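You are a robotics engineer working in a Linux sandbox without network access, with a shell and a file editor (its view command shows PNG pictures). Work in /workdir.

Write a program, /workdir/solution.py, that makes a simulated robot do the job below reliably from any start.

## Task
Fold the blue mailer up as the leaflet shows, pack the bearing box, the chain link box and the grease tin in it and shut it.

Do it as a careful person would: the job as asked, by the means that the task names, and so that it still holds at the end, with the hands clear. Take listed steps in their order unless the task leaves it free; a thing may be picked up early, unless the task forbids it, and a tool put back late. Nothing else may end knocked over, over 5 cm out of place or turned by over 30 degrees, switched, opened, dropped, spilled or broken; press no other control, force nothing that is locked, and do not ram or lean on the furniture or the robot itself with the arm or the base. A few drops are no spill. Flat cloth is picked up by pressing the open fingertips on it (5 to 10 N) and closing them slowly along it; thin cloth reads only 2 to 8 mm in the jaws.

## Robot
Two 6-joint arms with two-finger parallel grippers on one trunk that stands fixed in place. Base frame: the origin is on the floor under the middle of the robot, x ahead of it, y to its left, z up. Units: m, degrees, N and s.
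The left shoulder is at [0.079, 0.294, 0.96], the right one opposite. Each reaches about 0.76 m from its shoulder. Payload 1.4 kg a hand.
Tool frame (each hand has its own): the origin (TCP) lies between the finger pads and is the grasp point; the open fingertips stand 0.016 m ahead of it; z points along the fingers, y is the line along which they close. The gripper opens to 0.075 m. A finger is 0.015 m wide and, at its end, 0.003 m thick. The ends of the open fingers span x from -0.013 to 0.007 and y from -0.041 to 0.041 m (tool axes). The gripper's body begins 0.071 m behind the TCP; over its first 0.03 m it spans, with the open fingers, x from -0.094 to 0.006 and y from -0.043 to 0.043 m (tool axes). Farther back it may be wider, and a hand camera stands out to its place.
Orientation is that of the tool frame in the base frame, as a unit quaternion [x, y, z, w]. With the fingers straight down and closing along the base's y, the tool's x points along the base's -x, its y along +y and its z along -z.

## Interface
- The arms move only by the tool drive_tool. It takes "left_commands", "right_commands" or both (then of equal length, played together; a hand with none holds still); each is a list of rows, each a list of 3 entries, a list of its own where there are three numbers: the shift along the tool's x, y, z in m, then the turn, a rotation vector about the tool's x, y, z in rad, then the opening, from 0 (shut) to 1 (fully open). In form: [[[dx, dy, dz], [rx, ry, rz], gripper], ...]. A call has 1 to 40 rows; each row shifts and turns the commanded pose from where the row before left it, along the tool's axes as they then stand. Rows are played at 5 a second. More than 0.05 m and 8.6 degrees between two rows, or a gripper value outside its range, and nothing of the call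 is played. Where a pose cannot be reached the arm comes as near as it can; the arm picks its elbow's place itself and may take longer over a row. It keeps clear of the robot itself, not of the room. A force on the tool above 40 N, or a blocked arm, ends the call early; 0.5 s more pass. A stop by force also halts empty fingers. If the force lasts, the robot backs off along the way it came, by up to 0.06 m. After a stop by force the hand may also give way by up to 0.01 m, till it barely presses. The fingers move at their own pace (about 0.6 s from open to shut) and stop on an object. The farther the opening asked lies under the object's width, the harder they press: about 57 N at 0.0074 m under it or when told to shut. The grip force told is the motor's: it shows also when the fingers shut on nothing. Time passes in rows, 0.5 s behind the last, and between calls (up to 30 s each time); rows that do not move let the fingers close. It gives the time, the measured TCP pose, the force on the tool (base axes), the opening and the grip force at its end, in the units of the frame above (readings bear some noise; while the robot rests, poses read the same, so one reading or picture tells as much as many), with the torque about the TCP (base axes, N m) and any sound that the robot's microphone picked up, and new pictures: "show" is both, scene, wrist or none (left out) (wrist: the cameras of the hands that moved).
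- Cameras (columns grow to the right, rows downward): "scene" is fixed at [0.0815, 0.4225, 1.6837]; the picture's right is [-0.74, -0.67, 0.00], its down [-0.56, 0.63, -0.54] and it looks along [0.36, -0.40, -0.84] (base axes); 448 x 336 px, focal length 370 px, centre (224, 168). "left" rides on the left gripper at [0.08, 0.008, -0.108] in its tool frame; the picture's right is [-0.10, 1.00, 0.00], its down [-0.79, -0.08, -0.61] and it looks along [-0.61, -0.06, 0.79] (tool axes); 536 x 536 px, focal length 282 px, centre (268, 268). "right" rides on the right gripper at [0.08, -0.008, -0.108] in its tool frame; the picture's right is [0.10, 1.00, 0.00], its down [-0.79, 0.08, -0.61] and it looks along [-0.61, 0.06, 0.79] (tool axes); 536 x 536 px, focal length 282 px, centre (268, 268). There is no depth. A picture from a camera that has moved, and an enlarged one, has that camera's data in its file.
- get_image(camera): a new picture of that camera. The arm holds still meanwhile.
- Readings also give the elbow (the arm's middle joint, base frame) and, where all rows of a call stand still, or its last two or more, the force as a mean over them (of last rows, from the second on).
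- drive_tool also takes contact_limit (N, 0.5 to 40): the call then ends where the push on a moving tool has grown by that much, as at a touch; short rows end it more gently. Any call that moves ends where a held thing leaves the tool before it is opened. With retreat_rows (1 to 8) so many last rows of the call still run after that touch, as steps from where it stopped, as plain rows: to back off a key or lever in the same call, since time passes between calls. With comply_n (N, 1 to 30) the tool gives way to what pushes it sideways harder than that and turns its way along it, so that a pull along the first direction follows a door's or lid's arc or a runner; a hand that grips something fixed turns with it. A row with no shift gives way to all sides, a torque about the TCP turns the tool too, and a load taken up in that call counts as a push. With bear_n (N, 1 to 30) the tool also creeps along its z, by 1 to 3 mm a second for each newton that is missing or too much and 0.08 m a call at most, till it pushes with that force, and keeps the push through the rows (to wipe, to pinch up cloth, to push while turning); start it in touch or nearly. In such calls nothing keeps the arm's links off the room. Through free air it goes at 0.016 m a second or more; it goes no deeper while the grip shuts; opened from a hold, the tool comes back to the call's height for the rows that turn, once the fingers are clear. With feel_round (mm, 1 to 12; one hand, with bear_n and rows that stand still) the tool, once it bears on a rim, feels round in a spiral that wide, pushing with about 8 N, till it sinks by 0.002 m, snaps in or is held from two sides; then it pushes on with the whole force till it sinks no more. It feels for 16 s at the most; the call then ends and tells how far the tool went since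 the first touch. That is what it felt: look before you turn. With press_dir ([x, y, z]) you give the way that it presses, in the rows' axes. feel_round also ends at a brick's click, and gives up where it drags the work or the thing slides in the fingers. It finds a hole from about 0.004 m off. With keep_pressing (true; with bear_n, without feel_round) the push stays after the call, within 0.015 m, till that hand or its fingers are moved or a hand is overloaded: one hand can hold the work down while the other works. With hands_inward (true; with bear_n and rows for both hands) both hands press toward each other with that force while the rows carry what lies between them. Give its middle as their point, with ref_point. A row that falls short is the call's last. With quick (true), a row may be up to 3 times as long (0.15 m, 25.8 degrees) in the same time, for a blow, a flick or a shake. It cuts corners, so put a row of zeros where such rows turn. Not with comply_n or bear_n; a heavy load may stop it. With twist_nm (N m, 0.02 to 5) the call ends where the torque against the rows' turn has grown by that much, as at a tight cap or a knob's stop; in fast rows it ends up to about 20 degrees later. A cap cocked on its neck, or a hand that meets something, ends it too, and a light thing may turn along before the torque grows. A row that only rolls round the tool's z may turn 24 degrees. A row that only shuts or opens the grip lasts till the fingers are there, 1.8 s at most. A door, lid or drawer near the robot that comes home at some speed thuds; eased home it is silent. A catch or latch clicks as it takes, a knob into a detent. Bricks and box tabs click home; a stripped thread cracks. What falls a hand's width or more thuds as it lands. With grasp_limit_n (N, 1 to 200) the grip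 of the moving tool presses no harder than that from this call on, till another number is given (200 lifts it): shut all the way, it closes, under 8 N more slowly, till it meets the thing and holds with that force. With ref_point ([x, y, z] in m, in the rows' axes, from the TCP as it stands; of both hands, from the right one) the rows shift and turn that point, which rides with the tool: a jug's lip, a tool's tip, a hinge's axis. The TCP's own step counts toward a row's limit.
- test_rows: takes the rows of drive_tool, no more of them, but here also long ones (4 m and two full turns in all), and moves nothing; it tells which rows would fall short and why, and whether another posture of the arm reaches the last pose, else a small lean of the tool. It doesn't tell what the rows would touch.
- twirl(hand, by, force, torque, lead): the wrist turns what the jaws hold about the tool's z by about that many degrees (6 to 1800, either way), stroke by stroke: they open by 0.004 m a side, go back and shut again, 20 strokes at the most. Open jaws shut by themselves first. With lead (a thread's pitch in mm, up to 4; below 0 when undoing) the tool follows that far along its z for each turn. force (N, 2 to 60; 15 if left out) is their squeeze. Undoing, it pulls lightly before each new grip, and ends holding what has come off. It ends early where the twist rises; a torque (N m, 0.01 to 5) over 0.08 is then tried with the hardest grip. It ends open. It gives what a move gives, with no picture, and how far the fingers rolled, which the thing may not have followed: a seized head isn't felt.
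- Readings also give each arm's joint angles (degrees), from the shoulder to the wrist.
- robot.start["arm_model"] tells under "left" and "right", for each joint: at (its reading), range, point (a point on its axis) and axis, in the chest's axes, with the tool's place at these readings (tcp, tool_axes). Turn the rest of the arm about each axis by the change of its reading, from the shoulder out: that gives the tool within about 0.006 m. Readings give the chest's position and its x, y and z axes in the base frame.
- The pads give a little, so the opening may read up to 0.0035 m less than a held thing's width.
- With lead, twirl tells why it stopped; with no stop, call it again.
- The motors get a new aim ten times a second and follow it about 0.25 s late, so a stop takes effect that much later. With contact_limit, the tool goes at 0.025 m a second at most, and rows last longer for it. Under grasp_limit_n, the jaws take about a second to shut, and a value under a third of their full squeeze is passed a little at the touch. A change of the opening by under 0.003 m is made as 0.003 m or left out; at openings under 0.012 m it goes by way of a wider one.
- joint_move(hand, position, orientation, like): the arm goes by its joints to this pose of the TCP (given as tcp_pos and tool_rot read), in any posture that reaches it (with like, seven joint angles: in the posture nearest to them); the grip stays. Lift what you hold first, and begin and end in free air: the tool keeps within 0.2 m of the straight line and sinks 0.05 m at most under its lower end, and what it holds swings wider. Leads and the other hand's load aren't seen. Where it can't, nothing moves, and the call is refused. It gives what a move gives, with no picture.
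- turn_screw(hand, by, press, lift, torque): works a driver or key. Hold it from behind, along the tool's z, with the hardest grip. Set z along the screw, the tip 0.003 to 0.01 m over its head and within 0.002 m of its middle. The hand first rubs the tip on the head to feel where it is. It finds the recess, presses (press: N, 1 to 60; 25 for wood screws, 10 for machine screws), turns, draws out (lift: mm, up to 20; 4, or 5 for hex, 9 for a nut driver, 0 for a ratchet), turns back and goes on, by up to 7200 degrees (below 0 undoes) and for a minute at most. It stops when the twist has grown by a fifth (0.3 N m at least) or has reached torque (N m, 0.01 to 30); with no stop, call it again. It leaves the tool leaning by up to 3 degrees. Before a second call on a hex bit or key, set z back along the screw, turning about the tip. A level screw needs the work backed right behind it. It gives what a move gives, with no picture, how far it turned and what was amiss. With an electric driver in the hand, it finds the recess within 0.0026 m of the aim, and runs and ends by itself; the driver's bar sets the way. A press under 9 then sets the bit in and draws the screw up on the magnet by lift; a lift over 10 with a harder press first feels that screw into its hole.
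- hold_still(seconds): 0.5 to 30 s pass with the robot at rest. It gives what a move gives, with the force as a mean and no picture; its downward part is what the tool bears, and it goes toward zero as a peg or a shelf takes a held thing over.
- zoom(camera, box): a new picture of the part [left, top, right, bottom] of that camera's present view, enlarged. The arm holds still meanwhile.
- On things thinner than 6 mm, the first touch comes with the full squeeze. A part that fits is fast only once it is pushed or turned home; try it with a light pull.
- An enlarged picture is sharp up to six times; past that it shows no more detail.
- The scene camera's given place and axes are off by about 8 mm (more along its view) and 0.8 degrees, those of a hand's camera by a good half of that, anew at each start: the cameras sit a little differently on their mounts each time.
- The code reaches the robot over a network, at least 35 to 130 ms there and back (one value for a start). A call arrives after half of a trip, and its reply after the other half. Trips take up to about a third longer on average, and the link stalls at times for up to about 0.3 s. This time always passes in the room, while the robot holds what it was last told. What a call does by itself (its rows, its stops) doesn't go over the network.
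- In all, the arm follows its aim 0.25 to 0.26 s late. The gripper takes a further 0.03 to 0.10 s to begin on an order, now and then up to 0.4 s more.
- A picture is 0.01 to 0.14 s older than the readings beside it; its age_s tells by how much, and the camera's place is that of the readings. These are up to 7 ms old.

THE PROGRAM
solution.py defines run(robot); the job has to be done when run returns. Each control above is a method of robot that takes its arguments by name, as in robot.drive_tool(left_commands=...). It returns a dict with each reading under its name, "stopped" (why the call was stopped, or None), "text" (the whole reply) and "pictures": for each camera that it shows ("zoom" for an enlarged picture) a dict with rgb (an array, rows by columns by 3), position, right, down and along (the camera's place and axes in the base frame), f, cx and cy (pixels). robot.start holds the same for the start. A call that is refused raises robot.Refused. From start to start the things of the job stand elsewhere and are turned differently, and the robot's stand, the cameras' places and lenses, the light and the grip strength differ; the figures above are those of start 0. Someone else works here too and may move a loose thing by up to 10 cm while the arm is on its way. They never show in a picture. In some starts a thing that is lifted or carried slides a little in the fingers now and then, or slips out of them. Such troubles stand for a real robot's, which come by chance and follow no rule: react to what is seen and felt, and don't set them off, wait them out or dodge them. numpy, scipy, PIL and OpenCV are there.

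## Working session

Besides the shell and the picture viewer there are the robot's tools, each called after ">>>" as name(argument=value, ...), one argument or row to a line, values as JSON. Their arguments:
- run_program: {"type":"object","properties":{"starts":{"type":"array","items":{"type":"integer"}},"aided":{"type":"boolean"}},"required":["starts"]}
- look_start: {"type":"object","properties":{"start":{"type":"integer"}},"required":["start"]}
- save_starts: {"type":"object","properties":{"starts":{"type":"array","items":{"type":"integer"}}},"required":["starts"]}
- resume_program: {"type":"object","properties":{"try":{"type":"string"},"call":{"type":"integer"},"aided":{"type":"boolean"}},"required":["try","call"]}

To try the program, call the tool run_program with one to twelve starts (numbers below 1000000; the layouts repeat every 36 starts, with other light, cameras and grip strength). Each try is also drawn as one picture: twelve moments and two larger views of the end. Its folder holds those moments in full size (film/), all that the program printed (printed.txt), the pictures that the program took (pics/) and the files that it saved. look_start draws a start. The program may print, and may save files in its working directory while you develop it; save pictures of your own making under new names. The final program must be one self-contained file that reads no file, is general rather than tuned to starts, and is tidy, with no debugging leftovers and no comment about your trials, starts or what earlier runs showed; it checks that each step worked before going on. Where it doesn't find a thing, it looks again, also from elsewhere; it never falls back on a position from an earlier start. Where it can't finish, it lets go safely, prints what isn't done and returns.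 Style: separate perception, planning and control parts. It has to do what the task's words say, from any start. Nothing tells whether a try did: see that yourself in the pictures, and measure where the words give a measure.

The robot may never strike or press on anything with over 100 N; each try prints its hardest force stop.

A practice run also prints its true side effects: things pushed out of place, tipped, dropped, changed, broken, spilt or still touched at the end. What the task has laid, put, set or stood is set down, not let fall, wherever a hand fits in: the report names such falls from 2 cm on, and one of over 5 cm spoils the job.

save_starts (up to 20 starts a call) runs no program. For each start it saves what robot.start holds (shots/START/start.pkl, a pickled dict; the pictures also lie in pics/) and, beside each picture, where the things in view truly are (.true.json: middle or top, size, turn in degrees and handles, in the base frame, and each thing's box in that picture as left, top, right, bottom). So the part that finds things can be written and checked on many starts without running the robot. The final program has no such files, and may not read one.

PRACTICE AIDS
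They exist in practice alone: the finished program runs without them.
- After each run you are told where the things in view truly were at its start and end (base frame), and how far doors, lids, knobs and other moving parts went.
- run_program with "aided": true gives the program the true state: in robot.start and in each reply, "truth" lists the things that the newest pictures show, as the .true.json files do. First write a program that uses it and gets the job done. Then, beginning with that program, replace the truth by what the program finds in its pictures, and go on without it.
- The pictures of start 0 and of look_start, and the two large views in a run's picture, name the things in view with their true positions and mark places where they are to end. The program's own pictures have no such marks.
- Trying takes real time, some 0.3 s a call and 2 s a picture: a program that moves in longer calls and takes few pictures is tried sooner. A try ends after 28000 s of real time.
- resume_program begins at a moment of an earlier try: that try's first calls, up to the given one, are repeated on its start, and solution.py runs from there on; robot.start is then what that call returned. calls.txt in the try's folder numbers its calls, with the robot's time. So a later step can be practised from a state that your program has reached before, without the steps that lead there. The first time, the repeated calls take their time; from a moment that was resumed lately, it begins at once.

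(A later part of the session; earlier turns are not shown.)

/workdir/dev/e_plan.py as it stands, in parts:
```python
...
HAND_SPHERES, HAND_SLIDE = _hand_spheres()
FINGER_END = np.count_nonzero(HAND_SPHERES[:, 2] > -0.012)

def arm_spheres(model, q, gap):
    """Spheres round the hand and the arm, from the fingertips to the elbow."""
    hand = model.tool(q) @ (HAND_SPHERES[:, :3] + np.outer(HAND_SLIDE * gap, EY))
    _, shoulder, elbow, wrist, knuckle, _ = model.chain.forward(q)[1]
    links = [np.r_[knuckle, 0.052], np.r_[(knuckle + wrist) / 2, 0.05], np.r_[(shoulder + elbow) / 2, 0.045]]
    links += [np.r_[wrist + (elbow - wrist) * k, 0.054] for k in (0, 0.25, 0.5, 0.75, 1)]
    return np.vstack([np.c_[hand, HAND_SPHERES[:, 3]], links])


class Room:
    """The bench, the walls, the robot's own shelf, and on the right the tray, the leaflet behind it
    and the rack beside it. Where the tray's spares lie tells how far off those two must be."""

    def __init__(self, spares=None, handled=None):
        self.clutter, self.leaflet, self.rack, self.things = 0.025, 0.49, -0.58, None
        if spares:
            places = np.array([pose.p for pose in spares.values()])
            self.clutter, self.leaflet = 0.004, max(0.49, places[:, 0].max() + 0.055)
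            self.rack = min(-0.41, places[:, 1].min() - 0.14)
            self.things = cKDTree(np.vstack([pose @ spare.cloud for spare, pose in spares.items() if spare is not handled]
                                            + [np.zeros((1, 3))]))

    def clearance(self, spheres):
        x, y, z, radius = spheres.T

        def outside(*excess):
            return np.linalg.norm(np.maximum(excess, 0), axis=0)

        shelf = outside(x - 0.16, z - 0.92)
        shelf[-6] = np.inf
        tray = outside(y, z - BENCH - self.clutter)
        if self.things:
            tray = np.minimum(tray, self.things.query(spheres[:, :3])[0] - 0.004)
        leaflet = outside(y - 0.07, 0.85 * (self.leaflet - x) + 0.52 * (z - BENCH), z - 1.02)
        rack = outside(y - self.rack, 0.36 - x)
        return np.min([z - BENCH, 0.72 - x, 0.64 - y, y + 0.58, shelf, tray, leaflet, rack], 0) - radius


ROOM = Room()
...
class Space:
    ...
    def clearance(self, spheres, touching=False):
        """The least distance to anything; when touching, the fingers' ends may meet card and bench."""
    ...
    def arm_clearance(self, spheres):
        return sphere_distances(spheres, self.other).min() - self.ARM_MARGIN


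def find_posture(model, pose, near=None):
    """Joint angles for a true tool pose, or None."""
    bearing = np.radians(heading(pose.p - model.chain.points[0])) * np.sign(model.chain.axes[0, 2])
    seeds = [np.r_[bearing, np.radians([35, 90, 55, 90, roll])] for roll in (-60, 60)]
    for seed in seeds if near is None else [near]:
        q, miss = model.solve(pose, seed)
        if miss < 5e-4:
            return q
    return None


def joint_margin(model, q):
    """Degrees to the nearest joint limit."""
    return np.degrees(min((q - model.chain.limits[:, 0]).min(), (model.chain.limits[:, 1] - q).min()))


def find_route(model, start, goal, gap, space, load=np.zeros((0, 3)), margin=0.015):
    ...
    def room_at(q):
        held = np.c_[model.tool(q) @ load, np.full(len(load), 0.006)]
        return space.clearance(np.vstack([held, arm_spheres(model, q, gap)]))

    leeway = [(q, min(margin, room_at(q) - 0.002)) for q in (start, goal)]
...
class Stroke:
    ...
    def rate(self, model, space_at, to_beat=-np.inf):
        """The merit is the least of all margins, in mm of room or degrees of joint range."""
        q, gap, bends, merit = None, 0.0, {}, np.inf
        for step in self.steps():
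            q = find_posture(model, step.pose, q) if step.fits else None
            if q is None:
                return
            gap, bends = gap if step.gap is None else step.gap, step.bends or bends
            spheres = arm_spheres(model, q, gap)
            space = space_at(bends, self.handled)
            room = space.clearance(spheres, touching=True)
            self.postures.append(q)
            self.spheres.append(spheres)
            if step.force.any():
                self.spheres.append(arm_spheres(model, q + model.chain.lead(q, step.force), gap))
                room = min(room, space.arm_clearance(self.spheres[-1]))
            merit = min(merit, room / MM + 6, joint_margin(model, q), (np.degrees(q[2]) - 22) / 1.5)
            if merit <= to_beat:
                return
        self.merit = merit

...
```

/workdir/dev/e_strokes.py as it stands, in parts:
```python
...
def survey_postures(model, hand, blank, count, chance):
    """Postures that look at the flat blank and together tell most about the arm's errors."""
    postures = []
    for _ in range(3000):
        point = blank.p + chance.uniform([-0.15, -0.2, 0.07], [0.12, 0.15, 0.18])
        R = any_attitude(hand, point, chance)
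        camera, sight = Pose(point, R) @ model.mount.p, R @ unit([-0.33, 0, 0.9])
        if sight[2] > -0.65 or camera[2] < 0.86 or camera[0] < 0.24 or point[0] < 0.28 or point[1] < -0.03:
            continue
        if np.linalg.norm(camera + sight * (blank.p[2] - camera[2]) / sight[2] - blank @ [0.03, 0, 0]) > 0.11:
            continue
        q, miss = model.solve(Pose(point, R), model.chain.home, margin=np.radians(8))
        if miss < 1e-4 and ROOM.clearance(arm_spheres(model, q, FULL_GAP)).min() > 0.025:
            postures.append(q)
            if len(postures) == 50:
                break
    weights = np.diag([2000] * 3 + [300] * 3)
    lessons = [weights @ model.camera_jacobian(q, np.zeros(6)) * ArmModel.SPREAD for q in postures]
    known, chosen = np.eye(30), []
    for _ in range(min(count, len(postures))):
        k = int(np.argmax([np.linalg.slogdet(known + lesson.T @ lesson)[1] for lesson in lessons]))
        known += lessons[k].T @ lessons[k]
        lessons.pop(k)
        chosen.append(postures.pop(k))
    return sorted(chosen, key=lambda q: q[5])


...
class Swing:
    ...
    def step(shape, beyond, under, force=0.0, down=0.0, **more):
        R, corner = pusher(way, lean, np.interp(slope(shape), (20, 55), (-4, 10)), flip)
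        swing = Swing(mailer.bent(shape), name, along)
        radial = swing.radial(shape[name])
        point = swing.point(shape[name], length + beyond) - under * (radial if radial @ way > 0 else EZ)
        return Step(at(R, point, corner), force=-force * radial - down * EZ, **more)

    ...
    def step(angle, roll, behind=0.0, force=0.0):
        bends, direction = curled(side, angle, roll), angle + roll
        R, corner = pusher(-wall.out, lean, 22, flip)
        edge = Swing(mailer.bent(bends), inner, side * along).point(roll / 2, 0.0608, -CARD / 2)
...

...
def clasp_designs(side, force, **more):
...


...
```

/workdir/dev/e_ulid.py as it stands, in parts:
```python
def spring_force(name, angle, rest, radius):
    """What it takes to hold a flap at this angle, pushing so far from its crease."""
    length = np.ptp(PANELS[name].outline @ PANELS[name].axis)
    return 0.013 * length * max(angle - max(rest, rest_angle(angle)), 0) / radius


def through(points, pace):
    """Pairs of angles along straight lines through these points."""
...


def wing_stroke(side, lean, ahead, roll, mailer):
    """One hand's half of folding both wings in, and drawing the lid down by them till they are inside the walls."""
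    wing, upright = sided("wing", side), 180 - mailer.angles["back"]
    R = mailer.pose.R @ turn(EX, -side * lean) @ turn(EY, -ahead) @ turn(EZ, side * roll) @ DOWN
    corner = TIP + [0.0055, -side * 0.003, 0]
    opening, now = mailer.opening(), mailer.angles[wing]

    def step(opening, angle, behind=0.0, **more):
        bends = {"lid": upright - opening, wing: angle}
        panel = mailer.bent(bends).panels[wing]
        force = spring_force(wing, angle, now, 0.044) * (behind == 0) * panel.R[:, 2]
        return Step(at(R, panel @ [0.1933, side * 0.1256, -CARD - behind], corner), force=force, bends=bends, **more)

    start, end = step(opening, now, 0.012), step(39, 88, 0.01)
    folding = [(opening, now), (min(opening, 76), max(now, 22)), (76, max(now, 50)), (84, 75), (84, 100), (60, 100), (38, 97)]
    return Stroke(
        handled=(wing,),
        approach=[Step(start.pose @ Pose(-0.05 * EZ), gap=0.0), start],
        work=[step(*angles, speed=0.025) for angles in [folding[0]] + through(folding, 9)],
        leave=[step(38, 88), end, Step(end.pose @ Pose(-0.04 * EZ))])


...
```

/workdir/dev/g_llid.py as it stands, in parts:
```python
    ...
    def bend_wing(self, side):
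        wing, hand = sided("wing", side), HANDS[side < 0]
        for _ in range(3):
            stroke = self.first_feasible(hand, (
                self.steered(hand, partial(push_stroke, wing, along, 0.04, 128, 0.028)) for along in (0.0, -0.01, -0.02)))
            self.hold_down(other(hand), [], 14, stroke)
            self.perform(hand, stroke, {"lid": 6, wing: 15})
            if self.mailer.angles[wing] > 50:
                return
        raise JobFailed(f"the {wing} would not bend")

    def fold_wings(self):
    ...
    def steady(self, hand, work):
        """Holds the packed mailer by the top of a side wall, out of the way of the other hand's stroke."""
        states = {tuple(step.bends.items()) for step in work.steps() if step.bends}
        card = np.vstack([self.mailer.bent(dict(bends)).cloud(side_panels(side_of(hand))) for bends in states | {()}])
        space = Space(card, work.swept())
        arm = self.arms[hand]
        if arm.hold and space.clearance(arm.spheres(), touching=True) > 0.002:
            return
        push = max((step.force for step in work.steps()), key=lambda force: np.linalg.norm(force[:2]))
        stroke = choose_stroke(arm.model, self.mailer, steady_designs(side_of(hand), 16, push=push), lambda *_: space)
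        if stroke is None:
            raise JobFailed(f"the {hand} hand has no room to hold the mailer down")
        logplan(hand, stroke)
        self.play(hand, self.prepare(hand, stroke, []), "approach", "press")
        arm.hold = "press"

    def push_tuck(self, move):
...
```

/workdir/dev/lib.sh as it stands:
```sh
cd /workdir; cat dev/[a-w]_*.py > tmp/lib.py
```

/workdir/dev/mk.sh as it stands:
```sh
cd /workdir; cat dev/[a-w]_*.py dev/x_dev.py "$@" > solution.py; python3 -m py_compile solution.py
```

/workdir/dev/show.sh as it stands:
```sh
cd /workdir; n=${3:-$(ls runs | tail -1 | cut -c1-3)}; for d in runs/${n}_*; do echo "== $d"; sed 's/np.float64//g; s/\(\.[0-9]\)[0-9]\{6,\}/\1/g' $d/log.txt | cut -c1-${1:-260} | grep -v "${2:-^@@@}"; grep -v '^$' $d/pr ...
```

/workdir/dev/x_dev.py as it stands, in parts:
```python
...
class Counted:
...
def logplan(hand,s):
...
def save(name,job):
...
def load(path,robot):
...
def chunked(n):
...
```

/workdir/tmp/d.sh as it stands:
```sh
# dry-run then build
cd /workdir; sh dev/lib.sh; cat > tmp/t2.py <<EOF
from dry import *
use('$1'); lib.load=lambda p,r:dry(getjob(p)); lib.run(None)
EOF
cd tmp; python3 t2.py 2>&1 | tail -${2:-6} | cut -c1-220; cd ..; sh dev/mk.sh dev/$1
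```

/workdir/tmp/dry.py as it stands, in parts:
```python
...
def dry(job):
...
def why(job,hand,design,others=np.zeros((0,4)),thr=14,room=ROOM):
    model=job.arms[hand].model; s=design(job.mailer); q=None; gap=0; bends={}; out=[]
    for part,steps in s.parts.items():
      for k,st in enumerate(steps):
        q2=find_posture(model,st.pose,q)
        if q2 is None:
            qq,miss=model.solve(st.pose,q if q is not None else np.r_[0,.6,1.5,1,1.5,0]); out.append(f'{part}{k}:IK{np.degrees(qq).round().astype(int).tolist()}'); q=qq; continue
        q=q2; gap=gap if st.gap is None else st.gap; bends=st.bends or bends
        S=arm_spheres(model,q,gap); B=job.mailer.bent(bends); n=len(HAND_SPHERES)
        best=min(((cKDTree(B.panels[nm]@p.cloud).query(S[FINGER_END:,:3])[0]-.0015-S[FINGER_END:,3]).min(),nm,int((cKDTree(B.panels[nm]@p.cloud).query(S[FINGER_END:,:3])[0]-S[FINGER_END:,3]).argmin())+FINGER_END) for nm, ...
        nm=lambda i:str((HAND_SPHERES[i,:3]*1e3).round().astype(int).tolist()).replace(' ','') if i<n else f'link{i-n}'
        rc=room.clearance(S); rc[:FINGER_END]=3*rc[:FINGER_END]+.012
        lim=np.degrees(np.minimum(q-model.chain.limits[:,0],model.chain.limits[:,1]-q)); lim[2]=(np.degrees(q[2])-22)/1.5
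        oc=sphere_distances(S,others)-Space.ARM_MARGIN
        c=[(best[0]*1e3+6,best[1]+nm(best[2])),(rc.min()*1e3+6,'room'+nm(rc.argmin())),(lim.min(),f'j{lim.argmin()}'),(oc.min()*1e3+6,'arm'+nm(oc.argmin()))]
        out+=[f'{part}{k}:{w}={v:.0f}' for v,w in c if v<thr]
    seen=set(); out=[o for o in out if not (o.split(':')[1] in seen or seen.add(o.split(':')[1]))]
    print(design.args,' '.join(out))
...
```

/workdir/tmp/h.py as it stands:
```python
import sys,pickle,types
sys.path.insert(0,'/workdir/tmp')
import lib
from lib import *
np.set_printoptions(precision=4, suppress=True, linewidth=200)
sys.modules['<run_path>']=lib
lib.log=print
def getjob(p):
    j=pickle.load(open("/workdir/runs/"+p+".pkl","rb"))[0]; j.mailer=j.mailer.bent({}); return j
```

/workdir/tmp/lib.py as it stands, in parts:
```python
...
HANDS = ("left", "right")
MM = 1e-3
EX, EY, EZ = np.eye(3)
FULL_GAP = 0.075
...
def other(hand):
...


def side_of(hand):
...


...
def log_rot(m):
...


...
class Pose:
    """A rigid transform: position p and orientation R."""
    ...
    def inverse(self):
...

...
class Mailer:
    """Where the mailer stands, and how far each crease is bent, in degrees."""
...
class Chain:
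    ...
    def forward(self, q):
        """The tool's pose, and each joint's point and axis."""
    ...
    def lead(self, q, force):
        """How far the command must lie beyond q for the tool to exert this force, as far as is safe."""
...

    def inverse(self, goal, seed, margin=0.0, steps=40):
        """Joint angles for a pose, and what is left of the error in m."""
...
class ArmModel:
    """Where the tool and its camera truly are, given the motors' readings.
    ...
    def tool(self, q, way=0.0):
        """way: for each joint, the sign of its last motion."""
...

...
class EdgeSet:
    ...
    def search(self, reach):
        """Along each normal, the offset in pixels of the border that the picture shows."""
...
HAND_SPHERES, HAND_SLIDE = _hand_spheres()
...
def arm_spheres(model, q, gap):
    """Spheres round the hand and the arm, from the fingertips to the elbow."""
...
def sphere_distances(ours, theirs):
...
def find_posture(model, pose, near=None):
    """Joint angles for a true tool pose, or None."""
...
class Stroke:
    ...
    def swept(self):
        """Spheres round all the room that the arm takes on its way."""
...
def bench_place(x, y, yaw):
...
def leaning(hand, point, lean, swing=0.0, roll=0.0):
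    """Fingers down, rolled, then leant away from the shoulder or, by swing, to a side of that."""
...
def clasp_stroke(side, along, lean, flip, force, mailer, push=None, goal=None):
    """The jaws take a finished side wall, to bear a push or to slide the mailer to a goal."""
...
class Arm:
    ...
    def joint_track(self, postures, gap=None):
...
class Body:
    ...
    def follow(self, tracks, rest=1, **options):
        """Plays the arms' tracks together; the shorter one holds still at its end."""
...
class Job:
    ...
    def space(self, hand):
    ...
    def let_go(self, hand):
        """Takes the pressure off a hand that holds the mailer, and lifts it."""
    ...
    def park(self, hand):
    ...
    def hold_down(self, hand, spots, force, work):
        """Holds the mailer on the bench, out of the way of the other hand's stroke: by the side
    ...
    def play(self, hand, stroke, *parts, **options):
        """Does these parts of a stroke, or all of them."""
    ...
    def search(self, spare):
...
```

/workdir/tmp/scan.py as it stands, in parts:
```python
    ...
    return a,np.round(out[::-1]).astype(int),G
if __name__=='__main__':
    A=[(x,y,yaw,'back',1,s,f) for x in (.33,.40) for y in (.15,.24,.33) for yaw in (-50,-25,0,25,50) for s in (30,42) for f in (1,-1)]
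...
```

>>> resume_program(
  try="067_start0",
  call=431,
  aided=true,
)

```text
start 0: the program ran to its end; ended at 1136 s after 20 calls; force stops 0; side effects: spares mailer right side is still touched; spares mailer right inner is still touched; spares mailer left side is still touched; spares mailer left inner is still touched; picture: runs/071_start0/film.png
truly, at the start (base frame, m): blue mailer middle [0.488, 0.246, 0.741], turned -85.0 degrees; bearing box middle [0.511, -0.099, 0.752], turned -27.0 degrees; blue mailer inside top [0.492, 0.246, 0.743], turned -85.0 degrees; chain link box middle [0.473, -0.162, 0.752], turned -34.0 degrees; grease tin middle [0.436, -0.224, 0.753], turned -31.0 degrees; blue mailer front wall middle [0.401, 0.238, 0.741], turned to 0.0 degrees (shut 90.0, open 0.0); blue mailer right front ear middle [0.412, 0.124, 0.741], turned to -0.0 degrees (shut 90.0, open 0.0); blue mailer left front ear middle [0.392, 0.353, 0.741], turned to -0.0 degrees (shut 90.0, open 0.0); blue mailer right outer wall middle [0.499, 0.121, 0.741], turned to -0.0 degrees (shut 90.0, open 0.0); blue mailer right wall top middle [0.502, 0.087, 0.741], turned to 0.0 degrees (shut 90.0, open 0.0); blue mailer left outer wall middle [0.477, 0.37, 0.741], turned to -0.0 degrees (shut 90.0, open 0.0); blue mailer right inner wall middle [0.505, 0.053, 0.741], turned to 0.0 degrees (shut 90.0, open 0.0); blue mailer back wall middle [0.576, 0.254, 0.741], turned to -0.0 degrees (shut 90.0, open 0.0); blue mailer left wall top middle [0.474, 0.405, 0.741], turned to 0.0 degrees (shut 90.0, open 0.0); blue mailer right back ear middle [0.584, 0.139, 0.741], turned to 0.0 degrees (shut 90.0, open 0.0); blue mailer left inner wall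 middle [0.471, 0.439, 0.741], turned to 0.0 degrees (shut 90.0, open 0.0)
truly, at the end (base frame, m): blue mailer middle [0.379, 0.13, 0.741], turned -90.0 degrees; bearing box middle [0.384, 0.175, 0.751], turned 83.0 degrees; chain link box middle [0.38, 0.13, 0.751], turned -1.0 degrees; blue mailer right wall top middle [0.379, 0.04, 0.805], turned to 81.3 degrees (shut 90.0, open 0.0); blue mailer left front ear middle [0.348, 0.22, 0.771], turned to 89.6 degrees (shut 90.0, open 0.0); blue mailer right inner wall middle [0.379, 0.043, 0.775], turned to 99.0 degrees (shut 90.0, open 0.0); blue mailer right outer wall middle [0.379, 0.037, 0.773], turned to 89.8 degrees (shut 90.0, open 0.0); blue mailer right front ear middle [0.348, 0.04, 0.771], turned to 89.5 degrees (shut 90.0, open 0.0); blue mailer left wall top middle [0.38, 0.22, 0.805], turned to 81.3 degrees (shut 90.0, open 0.0); blue mailer left inner wall middle [0.38, 0.217, 0.775], turned to 99.1 degrees (shut 90.0, open 0.0); blue mailer left outer wall middle [0.38, 0.223, 0.773], turned to 89.9 degrees (shut 90.0, open 0.0); blue mailer front wall middle [0.323, 0.13, 0.773], turned to 90.5 degrees (shut 90.0, open 0.0); blue mailer right lid wing middle [0.438, 0.025, 0.86], turned to -0.2 degrees (shut 90.0, open 0.0); blue mailer left lid wing middle [0.417, 0.222, 0.86], turned to 63.7 degrees (shut 90.0, open 0.0); blue mailer back wall middle [0.436, 0.13, 0.773], turned to 89.6 degrees (shut 90.0, open 0.0); blue mailer lid middle [0.438, 0.13, 0.859], turned to -1.3 degrees (shut 90.0, open 0.0)
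truly, parts that move: blue mailer front wall turns from 90 (shut) to 0 (open) degrees: 0 at the start, 0 to 90.6 on the way, 90.5 at the end; blue mailer right front ear turns from 90 (shut) to 0 (open) degrees: -0 at the start, -0 to 89.8 on the way, 89.5 at the end; blue mailer left front ear turns from 90 (shut) to 0 (open) degrees: -0 at the start, -0 to 89.6 on the way, 89.6 at the end; blue mailer right outer wall turns from 90 (shut) to 0 (open) degrees: -0 at the start, -0 to 90.3 on the way, 89.8 at the end; blue mailer right wall top turns from 90 (shut) to 0 (open) degrees: 0 at the start, 0 to 81.3 on the way, 81.3 at the end; blue mailer left outer wall turns from 90 (shut) to 0 (open) degrees: -0 at the start, -0 to 89.9 on the way, 89.9 at the end; blue mailer right inner wall turns from 90 (shut) to 0 (open) degrees: 0 at the start, 0 to 99.1 on the way, 99 at the end; blue mailer back wall turns from 90 (shut) to 0 (open) degrees: -0 at the start, -0 to 90.5 on the way, 89.6 at the end
```

```bash
cd /workdir; sh dev/show.sh 200 'settle'
```

```text
== runs/071_start0
plan left push_stroke wing_left 0.0 0.04 128 0.028 z[-0 -0.7 -0.7] x[ 0.5 -0.6 0.6] z[-0.1 -0.8 -0.6] x[ 0.4 -0.6 0.7] m12
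hold right (-0.01, 26) 26.0
      #432 M=[0.379, 0.131, 0.741] 0.0 t0
  see#433 [0.372 0.129] -0.8 s0.92/163 
    press err [-2  0 -4] F [ 2  2 12] gap 9.2
  see#438 [0.367 0.128] -0.8 s0.88/181 
      #441 wingL=15
     > wingL=23 err [ 4  1 -4] F [ 5  1 -2] | err [-1 -1 -3] F [ 0  0 11]
      #442 wingL=37
     > wingL=58 err [7 1 0] F [3 1 0] | err [-1 -1 -3] F [-1  0 10]
      #443 lid=2 wingL=86
     > wingL=93 err [4 3 0] F [-3  2  0] | err [-2 -1 -3] F [ 0 -1 11]
      #444 lid=-2 wingL=125
     > wingL=128 err [0 2 0] F [-4  2  1] | err [-3  0 -4] F [ 1  0 11]
    work err [0 2 0] F [-4  2  1] gap 0.0
      #445 wingL=64
  see#447 [0.369 0.126] -0.5 s0.75/363 wingL=63 lid=0 
CHECKPOINT w1 447 t 1117.8
plan right push_stroke wing_right 0.0 0.04 128 0.028 z[ 0  0.5 -0.9] x[-0.5 0.8 0.4] z[ 0  0.5 -0.9] x[-0.5 0.8 0.4] m20
hold left (-0.022, 42) 12.1
  see#449 [0.372 0.127] -0.5 s0.73/170 
EXC JobFailed("left hand out of reach, approached as far as the arm can: row 10 (row 10: the arm would meet the robot's body; short by 0.009 m and 2.0 degrees)") [('bend_wing', 2414), ('hold_down', 20
```

```bash
cd /workdir; cat > dev/e37.py <<'EOF'
@guarded
def run(robot):
    job=Job(Counted(robot)); rng=np.random.default_rng(int(abs(robot.start['left_force'][0])*100)); out=[]
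    for hand in HANDS:
        job.mailer=Mailer(bench_place(.4,.2,0))
    for hand in HANDS:
        arm=job.arms[hand]; ch=arm.chain
        job.body.follow({other(hand):job.arms[other(hand)].joint_track([np.radians([35*side_of(other(hand))*np.sign(job.arms[other(hand)].chain.axes[0,2]),0,95,80,90,0])])},rest=3)
        job.body.follow({hand:arm.joint_track([ch.home])},rest=3)
        n=0
        while n<330:
            p=rng.uniform([.2,-.1,.73],[.42,.45,.95]) if hand=='left' else rng.uniform([.2,-.35,.73],[.42,.25,.95])
            R=leaning(hand,p,rng.uniform(0,70),rng.uniform(-80,80),rng.uniform(-180,180))
            q,miss=ch.inverse(Pose(p,R),ch.home,margin=.05)
            if miss>1e-4: continue
            S=arm_spheres(arm.model,q,0.); x,y,z,r=S.T
            if (x-r)[z-r<1.0].min()>.2 and rng.random()>.1: continue
            n+=1; q0=arm.command
            qs=[q0+(q-q0)*k for k in np.linspace(0,1,41)]; P=[ch.forward(a)[0] for a in qs]
            rows=[[c.p.tolist(),log_rot(c.R).tolist(),1.0] for c in [a.inverse()@b for a,b in zip(P,P[1:])]]
            try: t=robot.test_rows(**{hand+'_commands':rows})['text']
            except Exception as e: t='EXC'+repr(e)
            out.append((hand,q0,q,t,job.arms[other(hand)].q.copy()))
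    pickle.dump(out,open('map.pkl','wb'))
EOF
sh dev/mk.sh dev/e37.py
```

```text
(no output)
```

>>> run_program(
  starts=[0],
)

```text
start 0: the program ran to its end; ended at 93 s after 664 calls; force stops 0; side effects: none; picture: runs/072_start0/film.png
truly, at the start (base frame, m): blue mailer middle [0.488, 0.246, 0.741], turned -85.0 degrees; bearing box middle [0.511, -0.099, 0.752], turned -27.0 degrees; blue mailer inside top [0.492, 0.246, 0.743], turned -85.0 degrees; chain link box middle [0.473, -0.162, 0.752], turned -34.0 degrees; grease tin middle [0.436, -0.224, 0.753], turned -31.0 degrees; blue mailer front wall middle [0.401, 0.238, 0.741], turned to 0.0 degrees (shut 90.0, open 0.0); blue mailer right front ear middle [0.412, 0.124, 0.741], turned to -0.0 degrees (shut 90.0, open 0.0); blue mailer left front ear middle [0.392, 0.353, 0.741], turned to -0.0 degrees (shut 90.0, open 0.0); blue mailer right outer wall middle [0.499, 0.121, 0.741], turned to -0.0 degrees (shut 90.0, open 0.0); blue mailer right wall top middle [0.502, 0.087, 0.741], turned to 0.0 degrees (shut 90.0, open 0.0); blue mailer left outer wall middle [0.477, 0.37, 0.741], turned to -0.0 degrees (shut 90.0, open 0.0); blue mailer right inner wall middle [0.505, 0.053, 0.741], turned to 0.0 degrees (shut 90.0, open 0.0); blue mailer back wall middle [0.576, 0.254, 0.741], turned to -0.0 degrees (shut 90.0, open 0.0); blue mailer left wall top middle [0.474, 0.405, 0.741], turned to 0.0 degrees (shut 90.0, open 0.0); blue mailer right back ear middle [0.584, 0.139, 0.741], turned to 0.0 degrees (shut 90.0, open 0.0); blue mailer left inner wall middle [0.471, 0.439, 0.741], turned to 0.0 degrees (shut 90.0, open 0.0)
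truly, at the end (base frame, m): blue mailer middle [0.488, 0.246, 0.741], turned -85.0 degrees; bearing box middle [0.511, -0.099, 0.752], turned -27.0 degrees; blue mailer inside top [0.492, 0.246, 0.743], turned -85.0 degrees; chain link box middle [0.473, -0.162, 0.752], turned -34.0 degrees; grease tin middle [0.436, -0.224, 0.753], turned -31.0 degrees; blue mailer left front ear middle [0.392, 0.353, 0.741], turned to -0.0 degrees (shut 90.0, open 0.0); blue mailer left inner wall middle [0.471, 0.439, 0.741], turned to 0.0 degrees (shut 90.0, open 0.0); blue mailer left wall top middle [0.474, 0.405, 0.741], turned to 0.0 degrees (shut 90.0, open 0.0); blue mailer left outer wall middle [0.477, 0.37, 0.741], turned to -0.0 degrees (shut 90.0, open 0.0); blue mailer front wall middle [0.401, 0.238, 0.741], turned to 0.0 degrees (shut 90.0, open 0.0); blue mailer left back ear middle [0.565, 0.368, 0.741], turned to 0.0 degrees (shut 90.0, open 0.0); spares tray middle [0.473, -0.162, 0.745], turned -31.0 degrees; blue mailer right front ear middle [0.412, 0.124, 0.741], turned to -0.0 degrees (shut 90.0, open 0.0)
truly, parts that move: blue mailer front wall turns from 90 (shut) to 0 (open) degrees: 0 at the start, 0 to 0 on the way, 0 at the end; blue mailer right front ear turns from 90 (shut) to 0 (open) degrees: -0 at the start, -0 to -0 on the way, -0 at the end; blue mailer left front ear turns from 90 (shut) to 0 (open) degrees: -0 at the start, -0 to -0 on the way, -0 at the end; blue mailer right outer wall turns from 90 (shut) to 0 (open) degrees: -0 at the start, -0 to -0 on the way, -0 at the end; blue mailer right wall top turns from 90 (shut) to 0 (open) degrees: 0 at the start, 0 to 0 on the way, 0 at the end; blue mailer left outer wall turns from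 90 (shut) to 0 (open) degrees: -0 at the start, -0 to -0 on the way, -0 at the end; blue mailer right inner wall turns from 90 (shut) to 0 (open) degrees: 0 at the start, 0 to 0 on the way, 0 at the end; blue mailer back wall turns from 90 (shut) to 0 (open) degrees: -0 at the start, -0 to -0 on the way, -0 at the end
```

```bash
cd /workdir; cat runs/072_start0/log.txt; python3 - <<'EOF'
import pickle,re,collections
o=pickle.load(open('runs/072_start0/map.pkl','rb'))
c=collections.Counter(re.sub(r'[-\d.]+','#',x[3])[:150] for x in o)
for k,v in c.most_common(8): print(v,repr(k))
print([x[3] for x in o if 'body' in x[3]][0][:900])
EOF
```

```text
524 'every row is in reach'
17 "right hand would fall short: row #, #, #, # (row #: the arm would meet the robot's body; short by # m and # degrees; no clear posture reaches the last"
14 "right hand would fall short: row #, # (row #: the arm would meet the robot's body; short by # m and # degrees; no clear posture reaches the last pose "
13 "right hand would fall short: row # (row #: the arm would meet the robot's body; short by # m and # degrees; no clear posture reaches the last pose fro"
11 "left hand would fall short: row #, #, #, # (row #: the arm would meet the robot's body; short by # m and # degrees; no clear posture reaches the last "
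10 "left hand would fall short: row #, # (row #: the arm would meet the robot's body; short by # m and # degrees; no clear posture reaches the last pose f"
9 "left hand would fall short: row #, #, # (row #: the arm would meet the robot's body; short by # m and # degrees; no clear posture reaches the last pos"
8 "left hand would fall short: row #, #, #, #, #, #, # (row #: the arm would meet the robot's body; short by # m and # degrees; no clear posture reaches "
left hand would fall short: row 31, 32, 33, 34, 35, 36, 37, 38, 39, 40 (row 31: the arm would meet the robot's body; short by 0.005 m and 4.0 degrees; no clear posture reaches the last pose from here)cat: runs/072_start0/log.txt: No such file or directory
```

```bash
cd /workdir/tmp; cat > body.py <<'EOF'
from h import *
import re
o=pickle.load(open('/workdir/runs/072_start0/map.pkl','rb'))
st=pickle.load(open('/workdir/shots/0/start.pkl','rb'))
M={h:ArmModel(st,h) for h in HANDS}
for m in M.values(): m.errors*=0
data=[]
for h,q0,q,t,qo in o:
    if 'every row' in t: data.append((h,q,0,qo)); continue
    if 'body' not in t: continue
    m=re.search(r'\(row (\d+): the arm would meet.*?short by ([\d.]+) m',t)
    k=int(m[1]); data.append((h,q0+(q-q0)*k/40,1,qo)); data.append((h,q0+(q-q0)*(k-1)/40,0,qo))
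n=len(HAND_SPHERES)
nm=lambda i:str((HAND_SPHERES[i,:3]*1e3).round().astype(int).tolist()).replace(' ','') if i<n else f'link{i-n}'
def shelf(S):
    x,y,z,r=S.T; c=np.linalg.norm(np.maximum([x-.16,z-.92],0),axis=0)-r; c[-6]=9; return c
if __name__=='__main__':
  print(M['left'].chain.points)
  for lab in (0,1):
    v=np.array([shelf(arm_spheres(M[h],q,FULL_GAP)).min() for h,q,l,_ in data if l==lab]); print(lab,len(v),np.percentile(v*1e3,[0,5,25,50,75,95,100]).round())
  L=[(shelf(arm_spheres(M[h],q,FULL_GAP)).min(),h,q,qo) for h,q,l,qo in data if l]
  for c,h,q,qo in sorted(L,key=lambda a:-a[0])[:60:2]:
    S=arm_spheres(M[h],q,FULL_GAP); i=shelf(S).argmin(); P=M[h].tool(q)
    print(h[0],'%.0f'%(c*1e3),nm(i),S[i,:3].round(2),np.degrees(q).round().astype(int),'oth %.0f'%(sphere_distances(S,arm_spheres(M[other(h)],qo,FULL_GAP)).min()*1e3))
EOF
python3 body.py
```

```text
[[0.0601 0.2997 0.919 ]
 [0.0791 0.2936 0.9599]
 [0.1457 0.2723 1.2145]
 [0.3858 0.1954 1.2058]
 [0.4238 0.1833 1.1319]
 [0.3864 0.1956 1.0965]]
0 660 [-54. -20.  -4.  18.  48. 122. 189.]
1 136 [-54. -45. -20. -13.  -4.  11.  54.]
l 54 [88,0,-116] [0.11 0.33 0.99] [ 18 -37 146  45 124  -7] oth 479
r 28 [88,0,-116] [ 0.12 -0.26  0.97] [ 25 -21 143  43 109  10] oth 452
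l 16 [88,0,-116] [0.11 0.22 0.96] [ 48 -46 149  39 131  30] oth 406
r 11 [-77,28,-88] [0.19 0.06 0.84] [ 65  39 108  25  96 -64] oth 224
r 10 [-68,10,-50] [0.18 0.26 0.82] [ 70  66  57  33  76 -31] oth 140
l 9 [-5,-10,-50] [0.18 0.19 0.91] [ 43  -6 137  56 115   5] oth 381
r 7 [-5,10,-50] [ 0.18 -0.29  0.84] [ 26  -7 160  22 101 -65] oth 462
l 6 [-77,28,-88] [0.19 0.38 0.86] [-24  -6 165   8  85  88] oth 501
r 6 [88,0,-116] [ 0.19 -0.07  0.82] [ 39  16 154 -15 110  78] oth 411
l 4 link0 [0.22 0.06 0.88] [ 57  32 132  44 124 -33] oth 319
l 3 [88,0,-116] [0.18 0.2  0.82] [ 19  10 152  13 130  57] oth 478
l 0 [-68,-10,-50] [0.17 0.32 0.8 ] [  5  22 151  24 117 -82] oth 502
r -1 [-68,10,-50] [0.17 0.02 0.81] [ 63  35 112  32  89 -50] oth 243
r -2 [88,0,-116] [ 0.18 -0.05  0.85] [ 45  12 144  -9 110  60] oth 360
r -3 link3 [ 0.19 -0.19  0.96] [ 42  20 160 -29  76 -83] oth 414
r -4 [88,0,-116] [ 0.18 -0.31  0.84] [ -4   7 153   1  53 -17] oth 508
l -4 [-5,10,-50] [0.17 0.3  0.87] [-10 -16 155  38  93  72] oth 484
r -4 [-44,0,-160] [ 0.19 -0.14  0.93] [ 53   7 153   9 115 -69] oth 363
l -5 [-31,5,-19] [0.16 0.32 0.92] [-26 -48 151  59  82  75] oth 459
r -6 [88,0,-116] [ 0.17 -0.22  0.87] [  4   3 162 -28  45  23] oth 487
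r -6 [88,0,-116] [ 0.17 -0.19  0.83] [ 53  40 125  26 149  17] oth 328
r -7 [88,0,-116] [ 0.17 -0.12  0.86] [ 64  20 128  16 153  24] oth 255
l -7 [-44,0,-160] [ 0.18 -0.03  0.93] [ 70  28 124   0 108 -34] oth 213
r -7 [88,0,-116] [0.17 0.02 0.8 ] [ 54  30 135 -24 109  60] oth 310
r -8 link3 [0.19 0.06 0.95] [ 70  47 104  19 145  12] oth 212
l -8 [88,0,-116] [0.17 0.13 0.86] [ 38  28 129  17  89  27] oth 390
l -8 [88,0,-116] [0.17 0.01 0.87] [ 43  39 135 -37  57  74] oth 339
l -9 [-68,-10,-50] [0.16 0.16 0.89] [ 16  -3 161   9  38 -85] oth 464
r -9 [-77,28,-88] [ 0.17 -0.1   0.9 ] [ 54  -5 150  21 101 -52] oth 347
r -9 [88,0,-116] [ 0.17 -0.02  0.83] [ 54  32 119  10 107  47] oth 297
```

```bash
cd /workdir/tmp; cat > body2.py <<'EOF'
from body import *
S=np.array([arm_spheres(M[h],q,FULL_GAP) for h,q,l,_ in data]); L=np.array([d[2] for d in data]); side=np.array([side_of(d[0]) for d in data])
g=np.zeros(S.shape[1],int); hs=HAND_SPHERES[:,:3]*1e3
g[:n][hs[:,2]<-30]=1; g[:n][hs[:,2]==-88]=2; g[n-5:n-3]=3; g[n-3]=4; g[n-2:n]=5; g[n]=6; g[n+1]=7; g[n+2]=8; g[n+3]=9; g[n+4:]=10
def clear(p):
    x,y,z,r=S.transpose(2,0,1); r=r+p[g]*1e-3
    c=np.linalg.norm(np.maximum([x-.16,z-p[11]*1e-3-.92],0),axis=0)-r
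    sh=np.linalg.norm(np.stack([x-.07,y-.3*side[:,None],np.maximum(z-.96,0)]),axis=0)-r-p[12]*1e-3
    c=np.minimum(c,sh); c[:,g==8]=9
    return c.min(1)*1e3
def loss(p): c=clear(p); return np.log1p(np.exp(np.clip(np.where(L,c,-c)/1.5,-30,30))).sum()+1e-3*(p[:12]**2).sum()
p=np.r_[np.zeros(12),50.]
r=minimize(loss,p,method='Powell'); r=minimize(loss,r.x,method='Powell'); print(r.x.round(),r.fun)
c=clear(r.x); print(np.sort(c[L==1])[-12:].round(),np.sort(c[L==0])[:12].round())
EOF
python3 body2.py
```

```text
[ -0.  11.   2.  -1.  -3.   0. -19.   1.  -0.  -3.  -0. -71.  49.] 332.23848442405165
[ 7.  8.  8.  8.  8.  8.  8.  9.  9.  9.  9. 20.] [-33. -21. -18. -17. -17. -17. -16. -15. -15. -13.  -8.  -8.]
```

```bash
cd /workdir/tmp; cat > body3.py <<'EOF'
from body import *
from scipy.optimize import least_squares
S=np.array([arm_spheres(M[h],q,FULL_GAP) for h,q,l,_ in data]); L=np.array([d[2] for d in data]); side=np.array([side_of(d[0]) for d in data])
import PIL.Image, PIL.ImageDraw
im=PIL.Image.new('RGB',(1100,420),'white'); d=PIL.ImageDraw.Draw(im)
for s,l,sd in zip(S,L,side):
    s=np.delete(s,n+2,0); s=s[s[:,2]-s[:,3]<.93] 
    if not len(s): continue
    i=(s[:,0]-s[:,3]).argmin(); x,y,z,r=s[i]
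    if x-r>.2: continue
    col='red' if l else 'green'
    u,v=(x-r-.05)*2400,(1.0-z)*1400; d.ellipse([u-2,v-2,u+2,v+2],fill=col)
    u,v=420+(y*sd+.15)*1000,(.21-(x-r))*2400; d.ellipse([u-2,v-2,u+2,v+2],fill=col)
for x in (.1,.15,.2): d.line([(x-.05)*2400,0,(x-.05)*2400,420],fill='gray'); d.line([420,(.21-x)*2400,1100,(.21-x)*2400],fill='gray')
for z in (.8,.9): d.line([0,(1-z)*1400,380,(1-z)*1400],fill='gray')
for y in (0,.3): d.line([420+(y+.15)*1000,0,420+(y+.15)*1000,420],fill='gray')
im.save('b.png')
EOF
python3 body3.py
```

```text
(no output)
```

View /workdir/tmp/b.png

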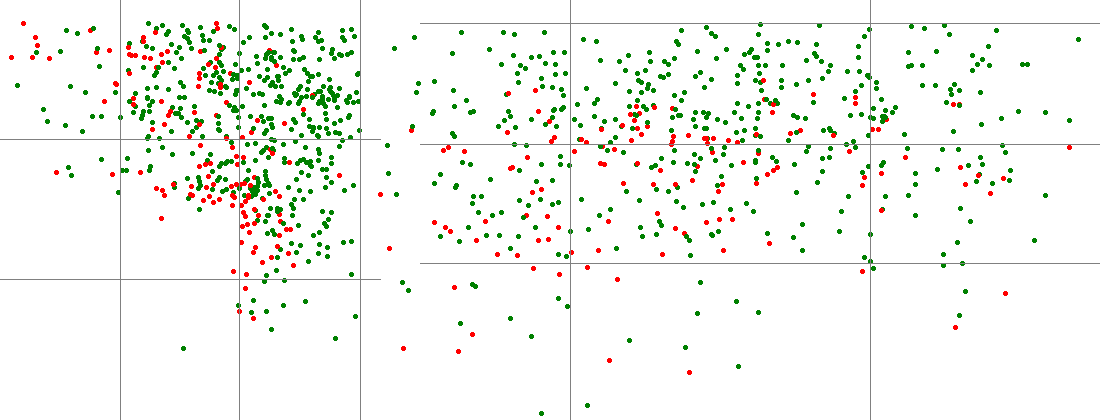

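```bash
cd /workdir/tmp; cat > body4.py <<'EOF'
from body import *
S=np.array([arm_spheres(M[h],q,FULL_GAP) for h,q,l,_ in data]); L=np.array([d[2] for d in data]); side=np.array([side_of(d[0]) for d in data])
PT=np.array([M[h].chain.forward(q)[1] for h,q,l,_ in data]); Q=np.degrees([d[1] for d in data])
g=np.zeros(S.shape[1],int); hs=HAND_SPHERES[:,:3]*1e3
g[:n][hs[:,2]<-30]=1; g[:n][hs[:,2]==-88]=2; g[n-5:n-3]=3; g[n-3]=4; g[n-2:n]=5; g[n]=6; g[n+1]=7; g[n+2]=8; g[n+3]=9; g[n+4:]=10
def seg(P,a,b):
    d=(b-a)[:,None]; t=np.clip(((P-a[:,None])*d).sum(2)/(d*d).sum(2),0,1); return np.linalg.norm(P-a[:,None]-t[...,None]*d,axis=2)
def terms(p,S,PT,side):
    x,y,z,r=S.transpose(2,0,1); r=r+p[g]*1e-3
    c=np.linalg.norm(np.maximum([x-.16,z-p[11]*1e-3-.86],0),axis=0)-r
    sh=np.linalg.norm(np.stack([x-.06,y-.3*side[:,None],np.maximum(z-.93,0)]),axis=0)-r-p[12]*1e-3
    up=seg(S[...,:3],PT[:,1],PT[:,2])-r-p[13]*1e-3; up[:,g>=8]=9
    fo=seg(S[...,:3],PT[:,2],PT[:,3])-r-p[14]*1e-3; fo[:,g>=6]=9; fo[:,g==3]=9
    T=np.array([c,sh,up,fo]); T[:,:,g==8]=9
    return T*1e3
def clear(p): return terms(p,S,PT,side).min((0,2))
def loss(p): c=clear(p); return np.log1p(np.exp(np.clip(np.where(L,c,-c)/1.5,-30,30))).sum()+3e-3*(p[:12]**2).sum()
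p=np.r_[np.zeros(12),45.,30,10]
for _ in range(2): r=minimize(loss,p,method='Powell'); p=r.x
print(r.x.round(),r.fun)
c=clear(r.x); print(np.sort(c[L==1])[-12:].round(),np.sort(c[L==0])[:12].round())
T=terms(p,S,PT,side)
import collections
print(collections.Counter((int(T[:,i].min(1).argmin()),int(g[T[:,i].min(0).argmin()])) for i in np.where(L)[0]))
j=getjob('071_start0/w1'); m=j.arms['left'].model
for flip in (-1,1):
    s=clasp_stroke(1,-.022,42,flip,14,j.mailer); q=find_posture(m,s.parts['approach'][1].pose)
    if q is None: continue
    s_=arm_spheres(M['left'],q,.032); t=terms(p,s_[None],M['left'].chain.forward(q)[1][None],np.array([1]))[:,0]
    print(flip,np.degrees(q).round(),t.min(1).round(),[nm(i) for i in t.argmin(1)],np.degrees(m.errors[:6]).round(1),'old',shelf(arm_spheres(m,q,.032)).min())
EOF
python3 body4.py
```

```text
[ -0.  11.   2.  -2.  -3.  -0. -20.   1.  -0.  -3.   0. -11.  45.  42.   6.] 297.9247714528962
[ 7.  7.  8.  8.  8.  8.  8.  9.  9.  9. 10. 13.] [-32. -21. -17. -17. -17. -16. -15.  -8.  -8.  -7.  -6.  -6.]
Counter({(0, 4): 53, (0, 1): 44, (0, 2): 12, (0, 7): 8, (0, 3): 7, (2, 4): 6, (0, 9): 2, (2, 1): 1, (1, 4): 1, (0, 6): 1, (1, 1): 1})
-1 [ 22.   6. 158. -26. 106.  18.] [ 28.  91.  95. 106.] ['[88,0,-116]', 'link3', 'link1', '[20,0,-138]'] [ 0.   0.2 -0.5  1.8 -1.9 -1.2] old 0.017999397304777304
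```

```bash
cd /workdir/tmp; cat >> body4.py <<'EOF'
s=clasp_stroke(1,-.022,42,-1,14,j.mailer); q=find_posture(m,s.parts['approach'][1].pose)
for f in (0,7,14):
    qq=q+m.chain.lead(q,-f*EZ); t=terms(p,arm_spheres(M['left'],qq,0.01)[None],M['left'].chain.forward(qq)[1][None],np.array([1]))[:,0]
    print(f,np.degrees(qq).round(),t.min(1).round(),[nm(i) for i in t.argmin(1)])
print(np.degrees(m.chain.limits).round().tolist())
EOF
python3 body4.py | tail -4; tail -4 ../runs/071_start0/calls.txt | cut -c1-300;  tail -1 ../runs/071_start0/log.txt
```

```text
0 [ 22.   6. 158. -26. 106.  18.] [ 28.  91.  95. 106.] ['[88,0,-116]', 'link3', 'link1', '[20,0,-138]']
7 [ 22.   7. 160. -21. 105.  18.] [  1.  79.  89. 105.] ['[88,0,-116]', '[88,0,-116]', 'link1', '[20,0,-138]']
14 [ 22.   8. 160. -17. 104.  18.] [-17.  57.  84. 105.] ['[88,0,-116]', '[88,0,-116]', 'link1', '[20,0,-138]']
[[-148.0, 173.0], [-88.0, 118.0], [20.0, 175.0], [-88.0, 88.0], [2.0, 178.0], [-118.0, 118.0]]
448 1130.1 s drive_tool
449 1130.2 s get_image
450 1132.7 s drive_tool
451 1135.9 s drive_tool
EXC JobFailed("left hand out of reach, approached as far as the arm can: row 10 (row 10: the arm would meet the robot's body; short by 0.009 m and 2.0 degrees)") [('bend_wing', 2414), ('hold_down', 2072), ('play', 2086), ('move', 2552), ('move', 1980), ('follow', 1972), ('_play', 1964)]
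```

```bash
cd /workdir; python3 - <<'EOF'
p='dev/e_plan.py'; s=open(p).read()
old=s[s.index('def arm_spheres('):s.index('class Room:')]
new='''def arm_spheres(model, q, gap):
    """Spheres round the hand and the arm, from the fingertips to the elbow."""
    return _spheres(model.tool(q), model.chain.forward(q)[1], gap)


def _spheres(tool, joints, gap):
    hand = tool @ (HAND_SPHERES[:, :3] + np.outer(HAND_SLIDE * gap, EY))
    _, shoulder, elbow, wrist, knuckle, _ = joints
    links = [np.r_[knuckle, 0.052], np.r_[(knuckle + wrist) / 2, 0.05], np.r_[(shoulder + elbow) / 2, 0.045]]
    links += [np.r_[wrist + (elbow - wrist) * k, 0.054] for k in (0, 0.25, 0.5, 0.75, 1)]
    return np.vstack([np.c_[hand, HAND_SPHERES[:, 3]], links])


def outside(*excess):
    return np.linalg.norm(np.maximum(excess, 0), axis=0)


def body_clearance(chain, q, gap):
    """How far this command keeps off those that the robot refuses: near its shelf, shoulder or upper arm."""
    tool, joints, _ = chain.forward(q)
    spheres = _spheres(tool, joints, gap)[:len(HAND_SPHERES) + 2]
    centres, radii = spheres[:, :3], np.maximum(spheres[:, 3], 0.02 * (np.arange(len(spheres)) > FINGER_END))
    shelf = outside(centres[:, 0] - 0.16, centres[:, 2] - 0.85)
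    shoulder = outside(np.linalg.norm(centres[:, :2] - joints[0, :2], axis=1), centres[:, 2] - 0.93) - 0.045
    upper = joints[2] - joints[1]
    nearest = joints[1] + np.outer(np.clip((centres - joints[1]) @ upper / (upper @ upper), 0, 1), upper)
    return (np.min([shelf, shoulder, np.linalg.norm(centres - nearest, axis=1) - 0.042], 0) - radii).min() - 0.008


'''
s=s.replace(old,new)
s=s.replace('''        def outside(*excess):
            return np.linalg.norm(np.maximum(excess, 0), axis=0)

        shelf = outside(x - 0.16, z - 0.92)
        shelf[-6] = np.inf
''','')
s=s.replace("y + 0.58, shelf, tray","y + 0.58, tray")
s=s.replace('''    """The bench, the walls, the robot's own shelf, and on the right''','''    """The bench, the walls, and on the right''')
s=s.replace('''        if miss < 5e-4:
            return q
    return None
''','''        if miss < 5e-4 and body_clearance(model.chain, q, 0.03) > 0:
            return q
    return None
''')
s=s.replace('''        return space.clearance(np.vstack([held, arm_spheres(model, q, gap)]))
''','''        return min(space.clearance(np.vstack([held, arm_spheres(model, q, gap)])), body_clearance(model.chain, q, gap) + 0.005)
''')
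s=s.replace('''            if step.force.any():
                self.spheres.append(arm_spheres(model, q + model.chain.lead(q, step.force), gap))
                room = min(room, space.arm_clearance(self.spheres[-1]))
            merit = min(merit, room / MM + 6, joint_margin(model, q), (np.degrees(q[2]) - 22) / 1.5)
''','''            command = q + model.chain.lead(q, step.force)
            if step.force.any():
                self.spheres.append(arm_spheres(model, command, gap))
                room = min(room, space.arm_clearance(self.spheres[-1]))
            merit = min(merit, room / MM + 6, body_clearance(model.chain, command, gap) / MM,
                        joint_margin(model, q), (np.degrees(q[2]) - 22) / 1.5)
''')
open(p,'w').write(s)
p='dev/e_strokes.py'; s=open(p).read()
s=s.replace("if miss < 1e-4 and ROOM.clearance(arm_spheres(model, q, FULL_GAP)).min() > 0.025:","if miss < 1e-4 and min(ROOM.clearance(arm_spheres(model, q, FULL_GAP)).min(), body_clearance(model.chain, q, FULL_GAP)) > 0.025:")
open(p,'w').write(s)
p='tmp/dry.py'; s=open(p).read()
s=s.replace("(lim.min(),f'j{lim.argmin()}'),","(lim.min(),f'j{lim.argmin()}'),(body_clearance(model.chain,q+model.chain.lead(q,st.force),gap)*1e3,'body'),")
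open(p,'w').write(s)
EOF
sh dev/lib.sh; cd tmp; cat > t4.py <<'EOF'
from body import *
c=np.array([body_clearance(M[h].chain,q,FULL_GAP) for h,q,l,_ in data])*1e3; L=np.array([d[2] for d in data])
print(np.sort(c[L==1])[-8:].round(), np.percentile(c[L==1],[10,50,90]).round())
from dry import *
job=dry(getjob('071_start0/w1'))
for d in clasp_designs(1,14)[:8]: why(job,'left',d)
EOF
python3 t4.py
```

```text
[-1.  0.  1.  1.  2.  2.  3. 17.] [-21. -14.  -2.]
(1, -0.01, 26, -1, 14) approach0:wing_left[-43,7,-33]=4 approach1:wing_left[-77,0,-88]=3 press0:wing_left[-68,10,-50]=-3 press10:body=11
(1, -0.01, 26, 1, 14) approach0:IK[19, -8, 162, -1, 100, 125] approach1:IK[19, 9, 166, -21, 100, 125]
(1, -0.01, 34, -1, 14) approach0:wing_left[-43,7,-33]=9 approach1:wing_left[-68,10,-50]=5 press0:wing_left[-68,10,-50]=-1 press9:body=13 press10:body=-9
(1, -0.01, 34, 1, 14) approach0:IK[21, -5, 170, -18, 103, 125] approach1:IK[21, 19, 172, -45, 103, 125]
(1, -0.01, 18, -1, 14) approach0:wing_left[-31,5,-19]=5 approach1:wing_left[-77,0,-88]=-9
(1, -0.01, 18, 1, 14) approach0:IK[17, -6, 154, 14, 97, 125] approach1:IK[17, 6, 158, -3, 97, 125]
(1, -0.01, 42, -1, 14) approach1:wing_left[-68,10,-50]=10 press0:wing_left[-68,10,-50]=7 press9:body=1 press10:body=-19
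(1, -0.01, 42, 1, 14) approach0:IK[23, 6, 177, -44, 106, 125] approach1:IK[23, 38, 176, -76, 107, 125]
```

```bash
cd /workdir; python3 - <<'EOF'
p='dev/e_ulid.py'; s=open(p).read()
s=s.replace("folding = [(opening, now), (min(opening, 76), max(now, 22)), (76, max(now, 50)), (84, 75), (84, 100), (60, 100), (38, 97)]","folding = [(opening, now), (opening, 102), (60, 102), (38, 98)]")
s=s.replace("for angles in [folding[0]] + through(folding, 9)]","for angles in folding[:1] + [(opening, now + k * (102 - now)) for k in (0.25, 0.5, 0.75, 1)] + through(folding[1:], 9)]")
s=s.replace("return 0.013 * length","return 0.02 * length")
open(p,'w').write(s)
p='dev/g_llid.py'; s=open(p).read()
s=s.replace("self.hold_down(other(hand), [], 14, stroke)","self.steady(other(hand), stroke)")
s=s.replace('''        logplan(hand, stroke)
        self.play(hand, self.prepare''','''        logplan(hand, stroke)
        if sphere_distances(stroke.swept(), self.arms[other(hand)].spheres()).min() < 0.03:
            self.park(other(hand))
        self.play(hand, self.prepare''')
open(p,'w').write(s)
EOF
cat > dev/e38.py <<'EOF'
@guarded
def run(robot):
    job=load('071_start0/w1',robot); job.spares={}; job.chunk=3; chunked(4)
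    job.let_go('right')
    job.bend_wing(-1)
    save('w2',job)
    job.fold_wings()
    save('l1',job)
EOF
sh tmp/d.sh e38.py 8
```

```text
plan right push_stroke wing_right 0.0 0.04 128 0.028 z[ 0  0.5 -0.9] x[-0.5 0.8 0.4] z[ 0  0.5 -0.9] x[-0.5 0.8 0.4] m20
plan left steady_stroke 1 0.015 12 32 -1 16 m2
plan left wing_stroke 1 30 0 15 m15
plan right wing_stroke -1 30 0 15 m14
```

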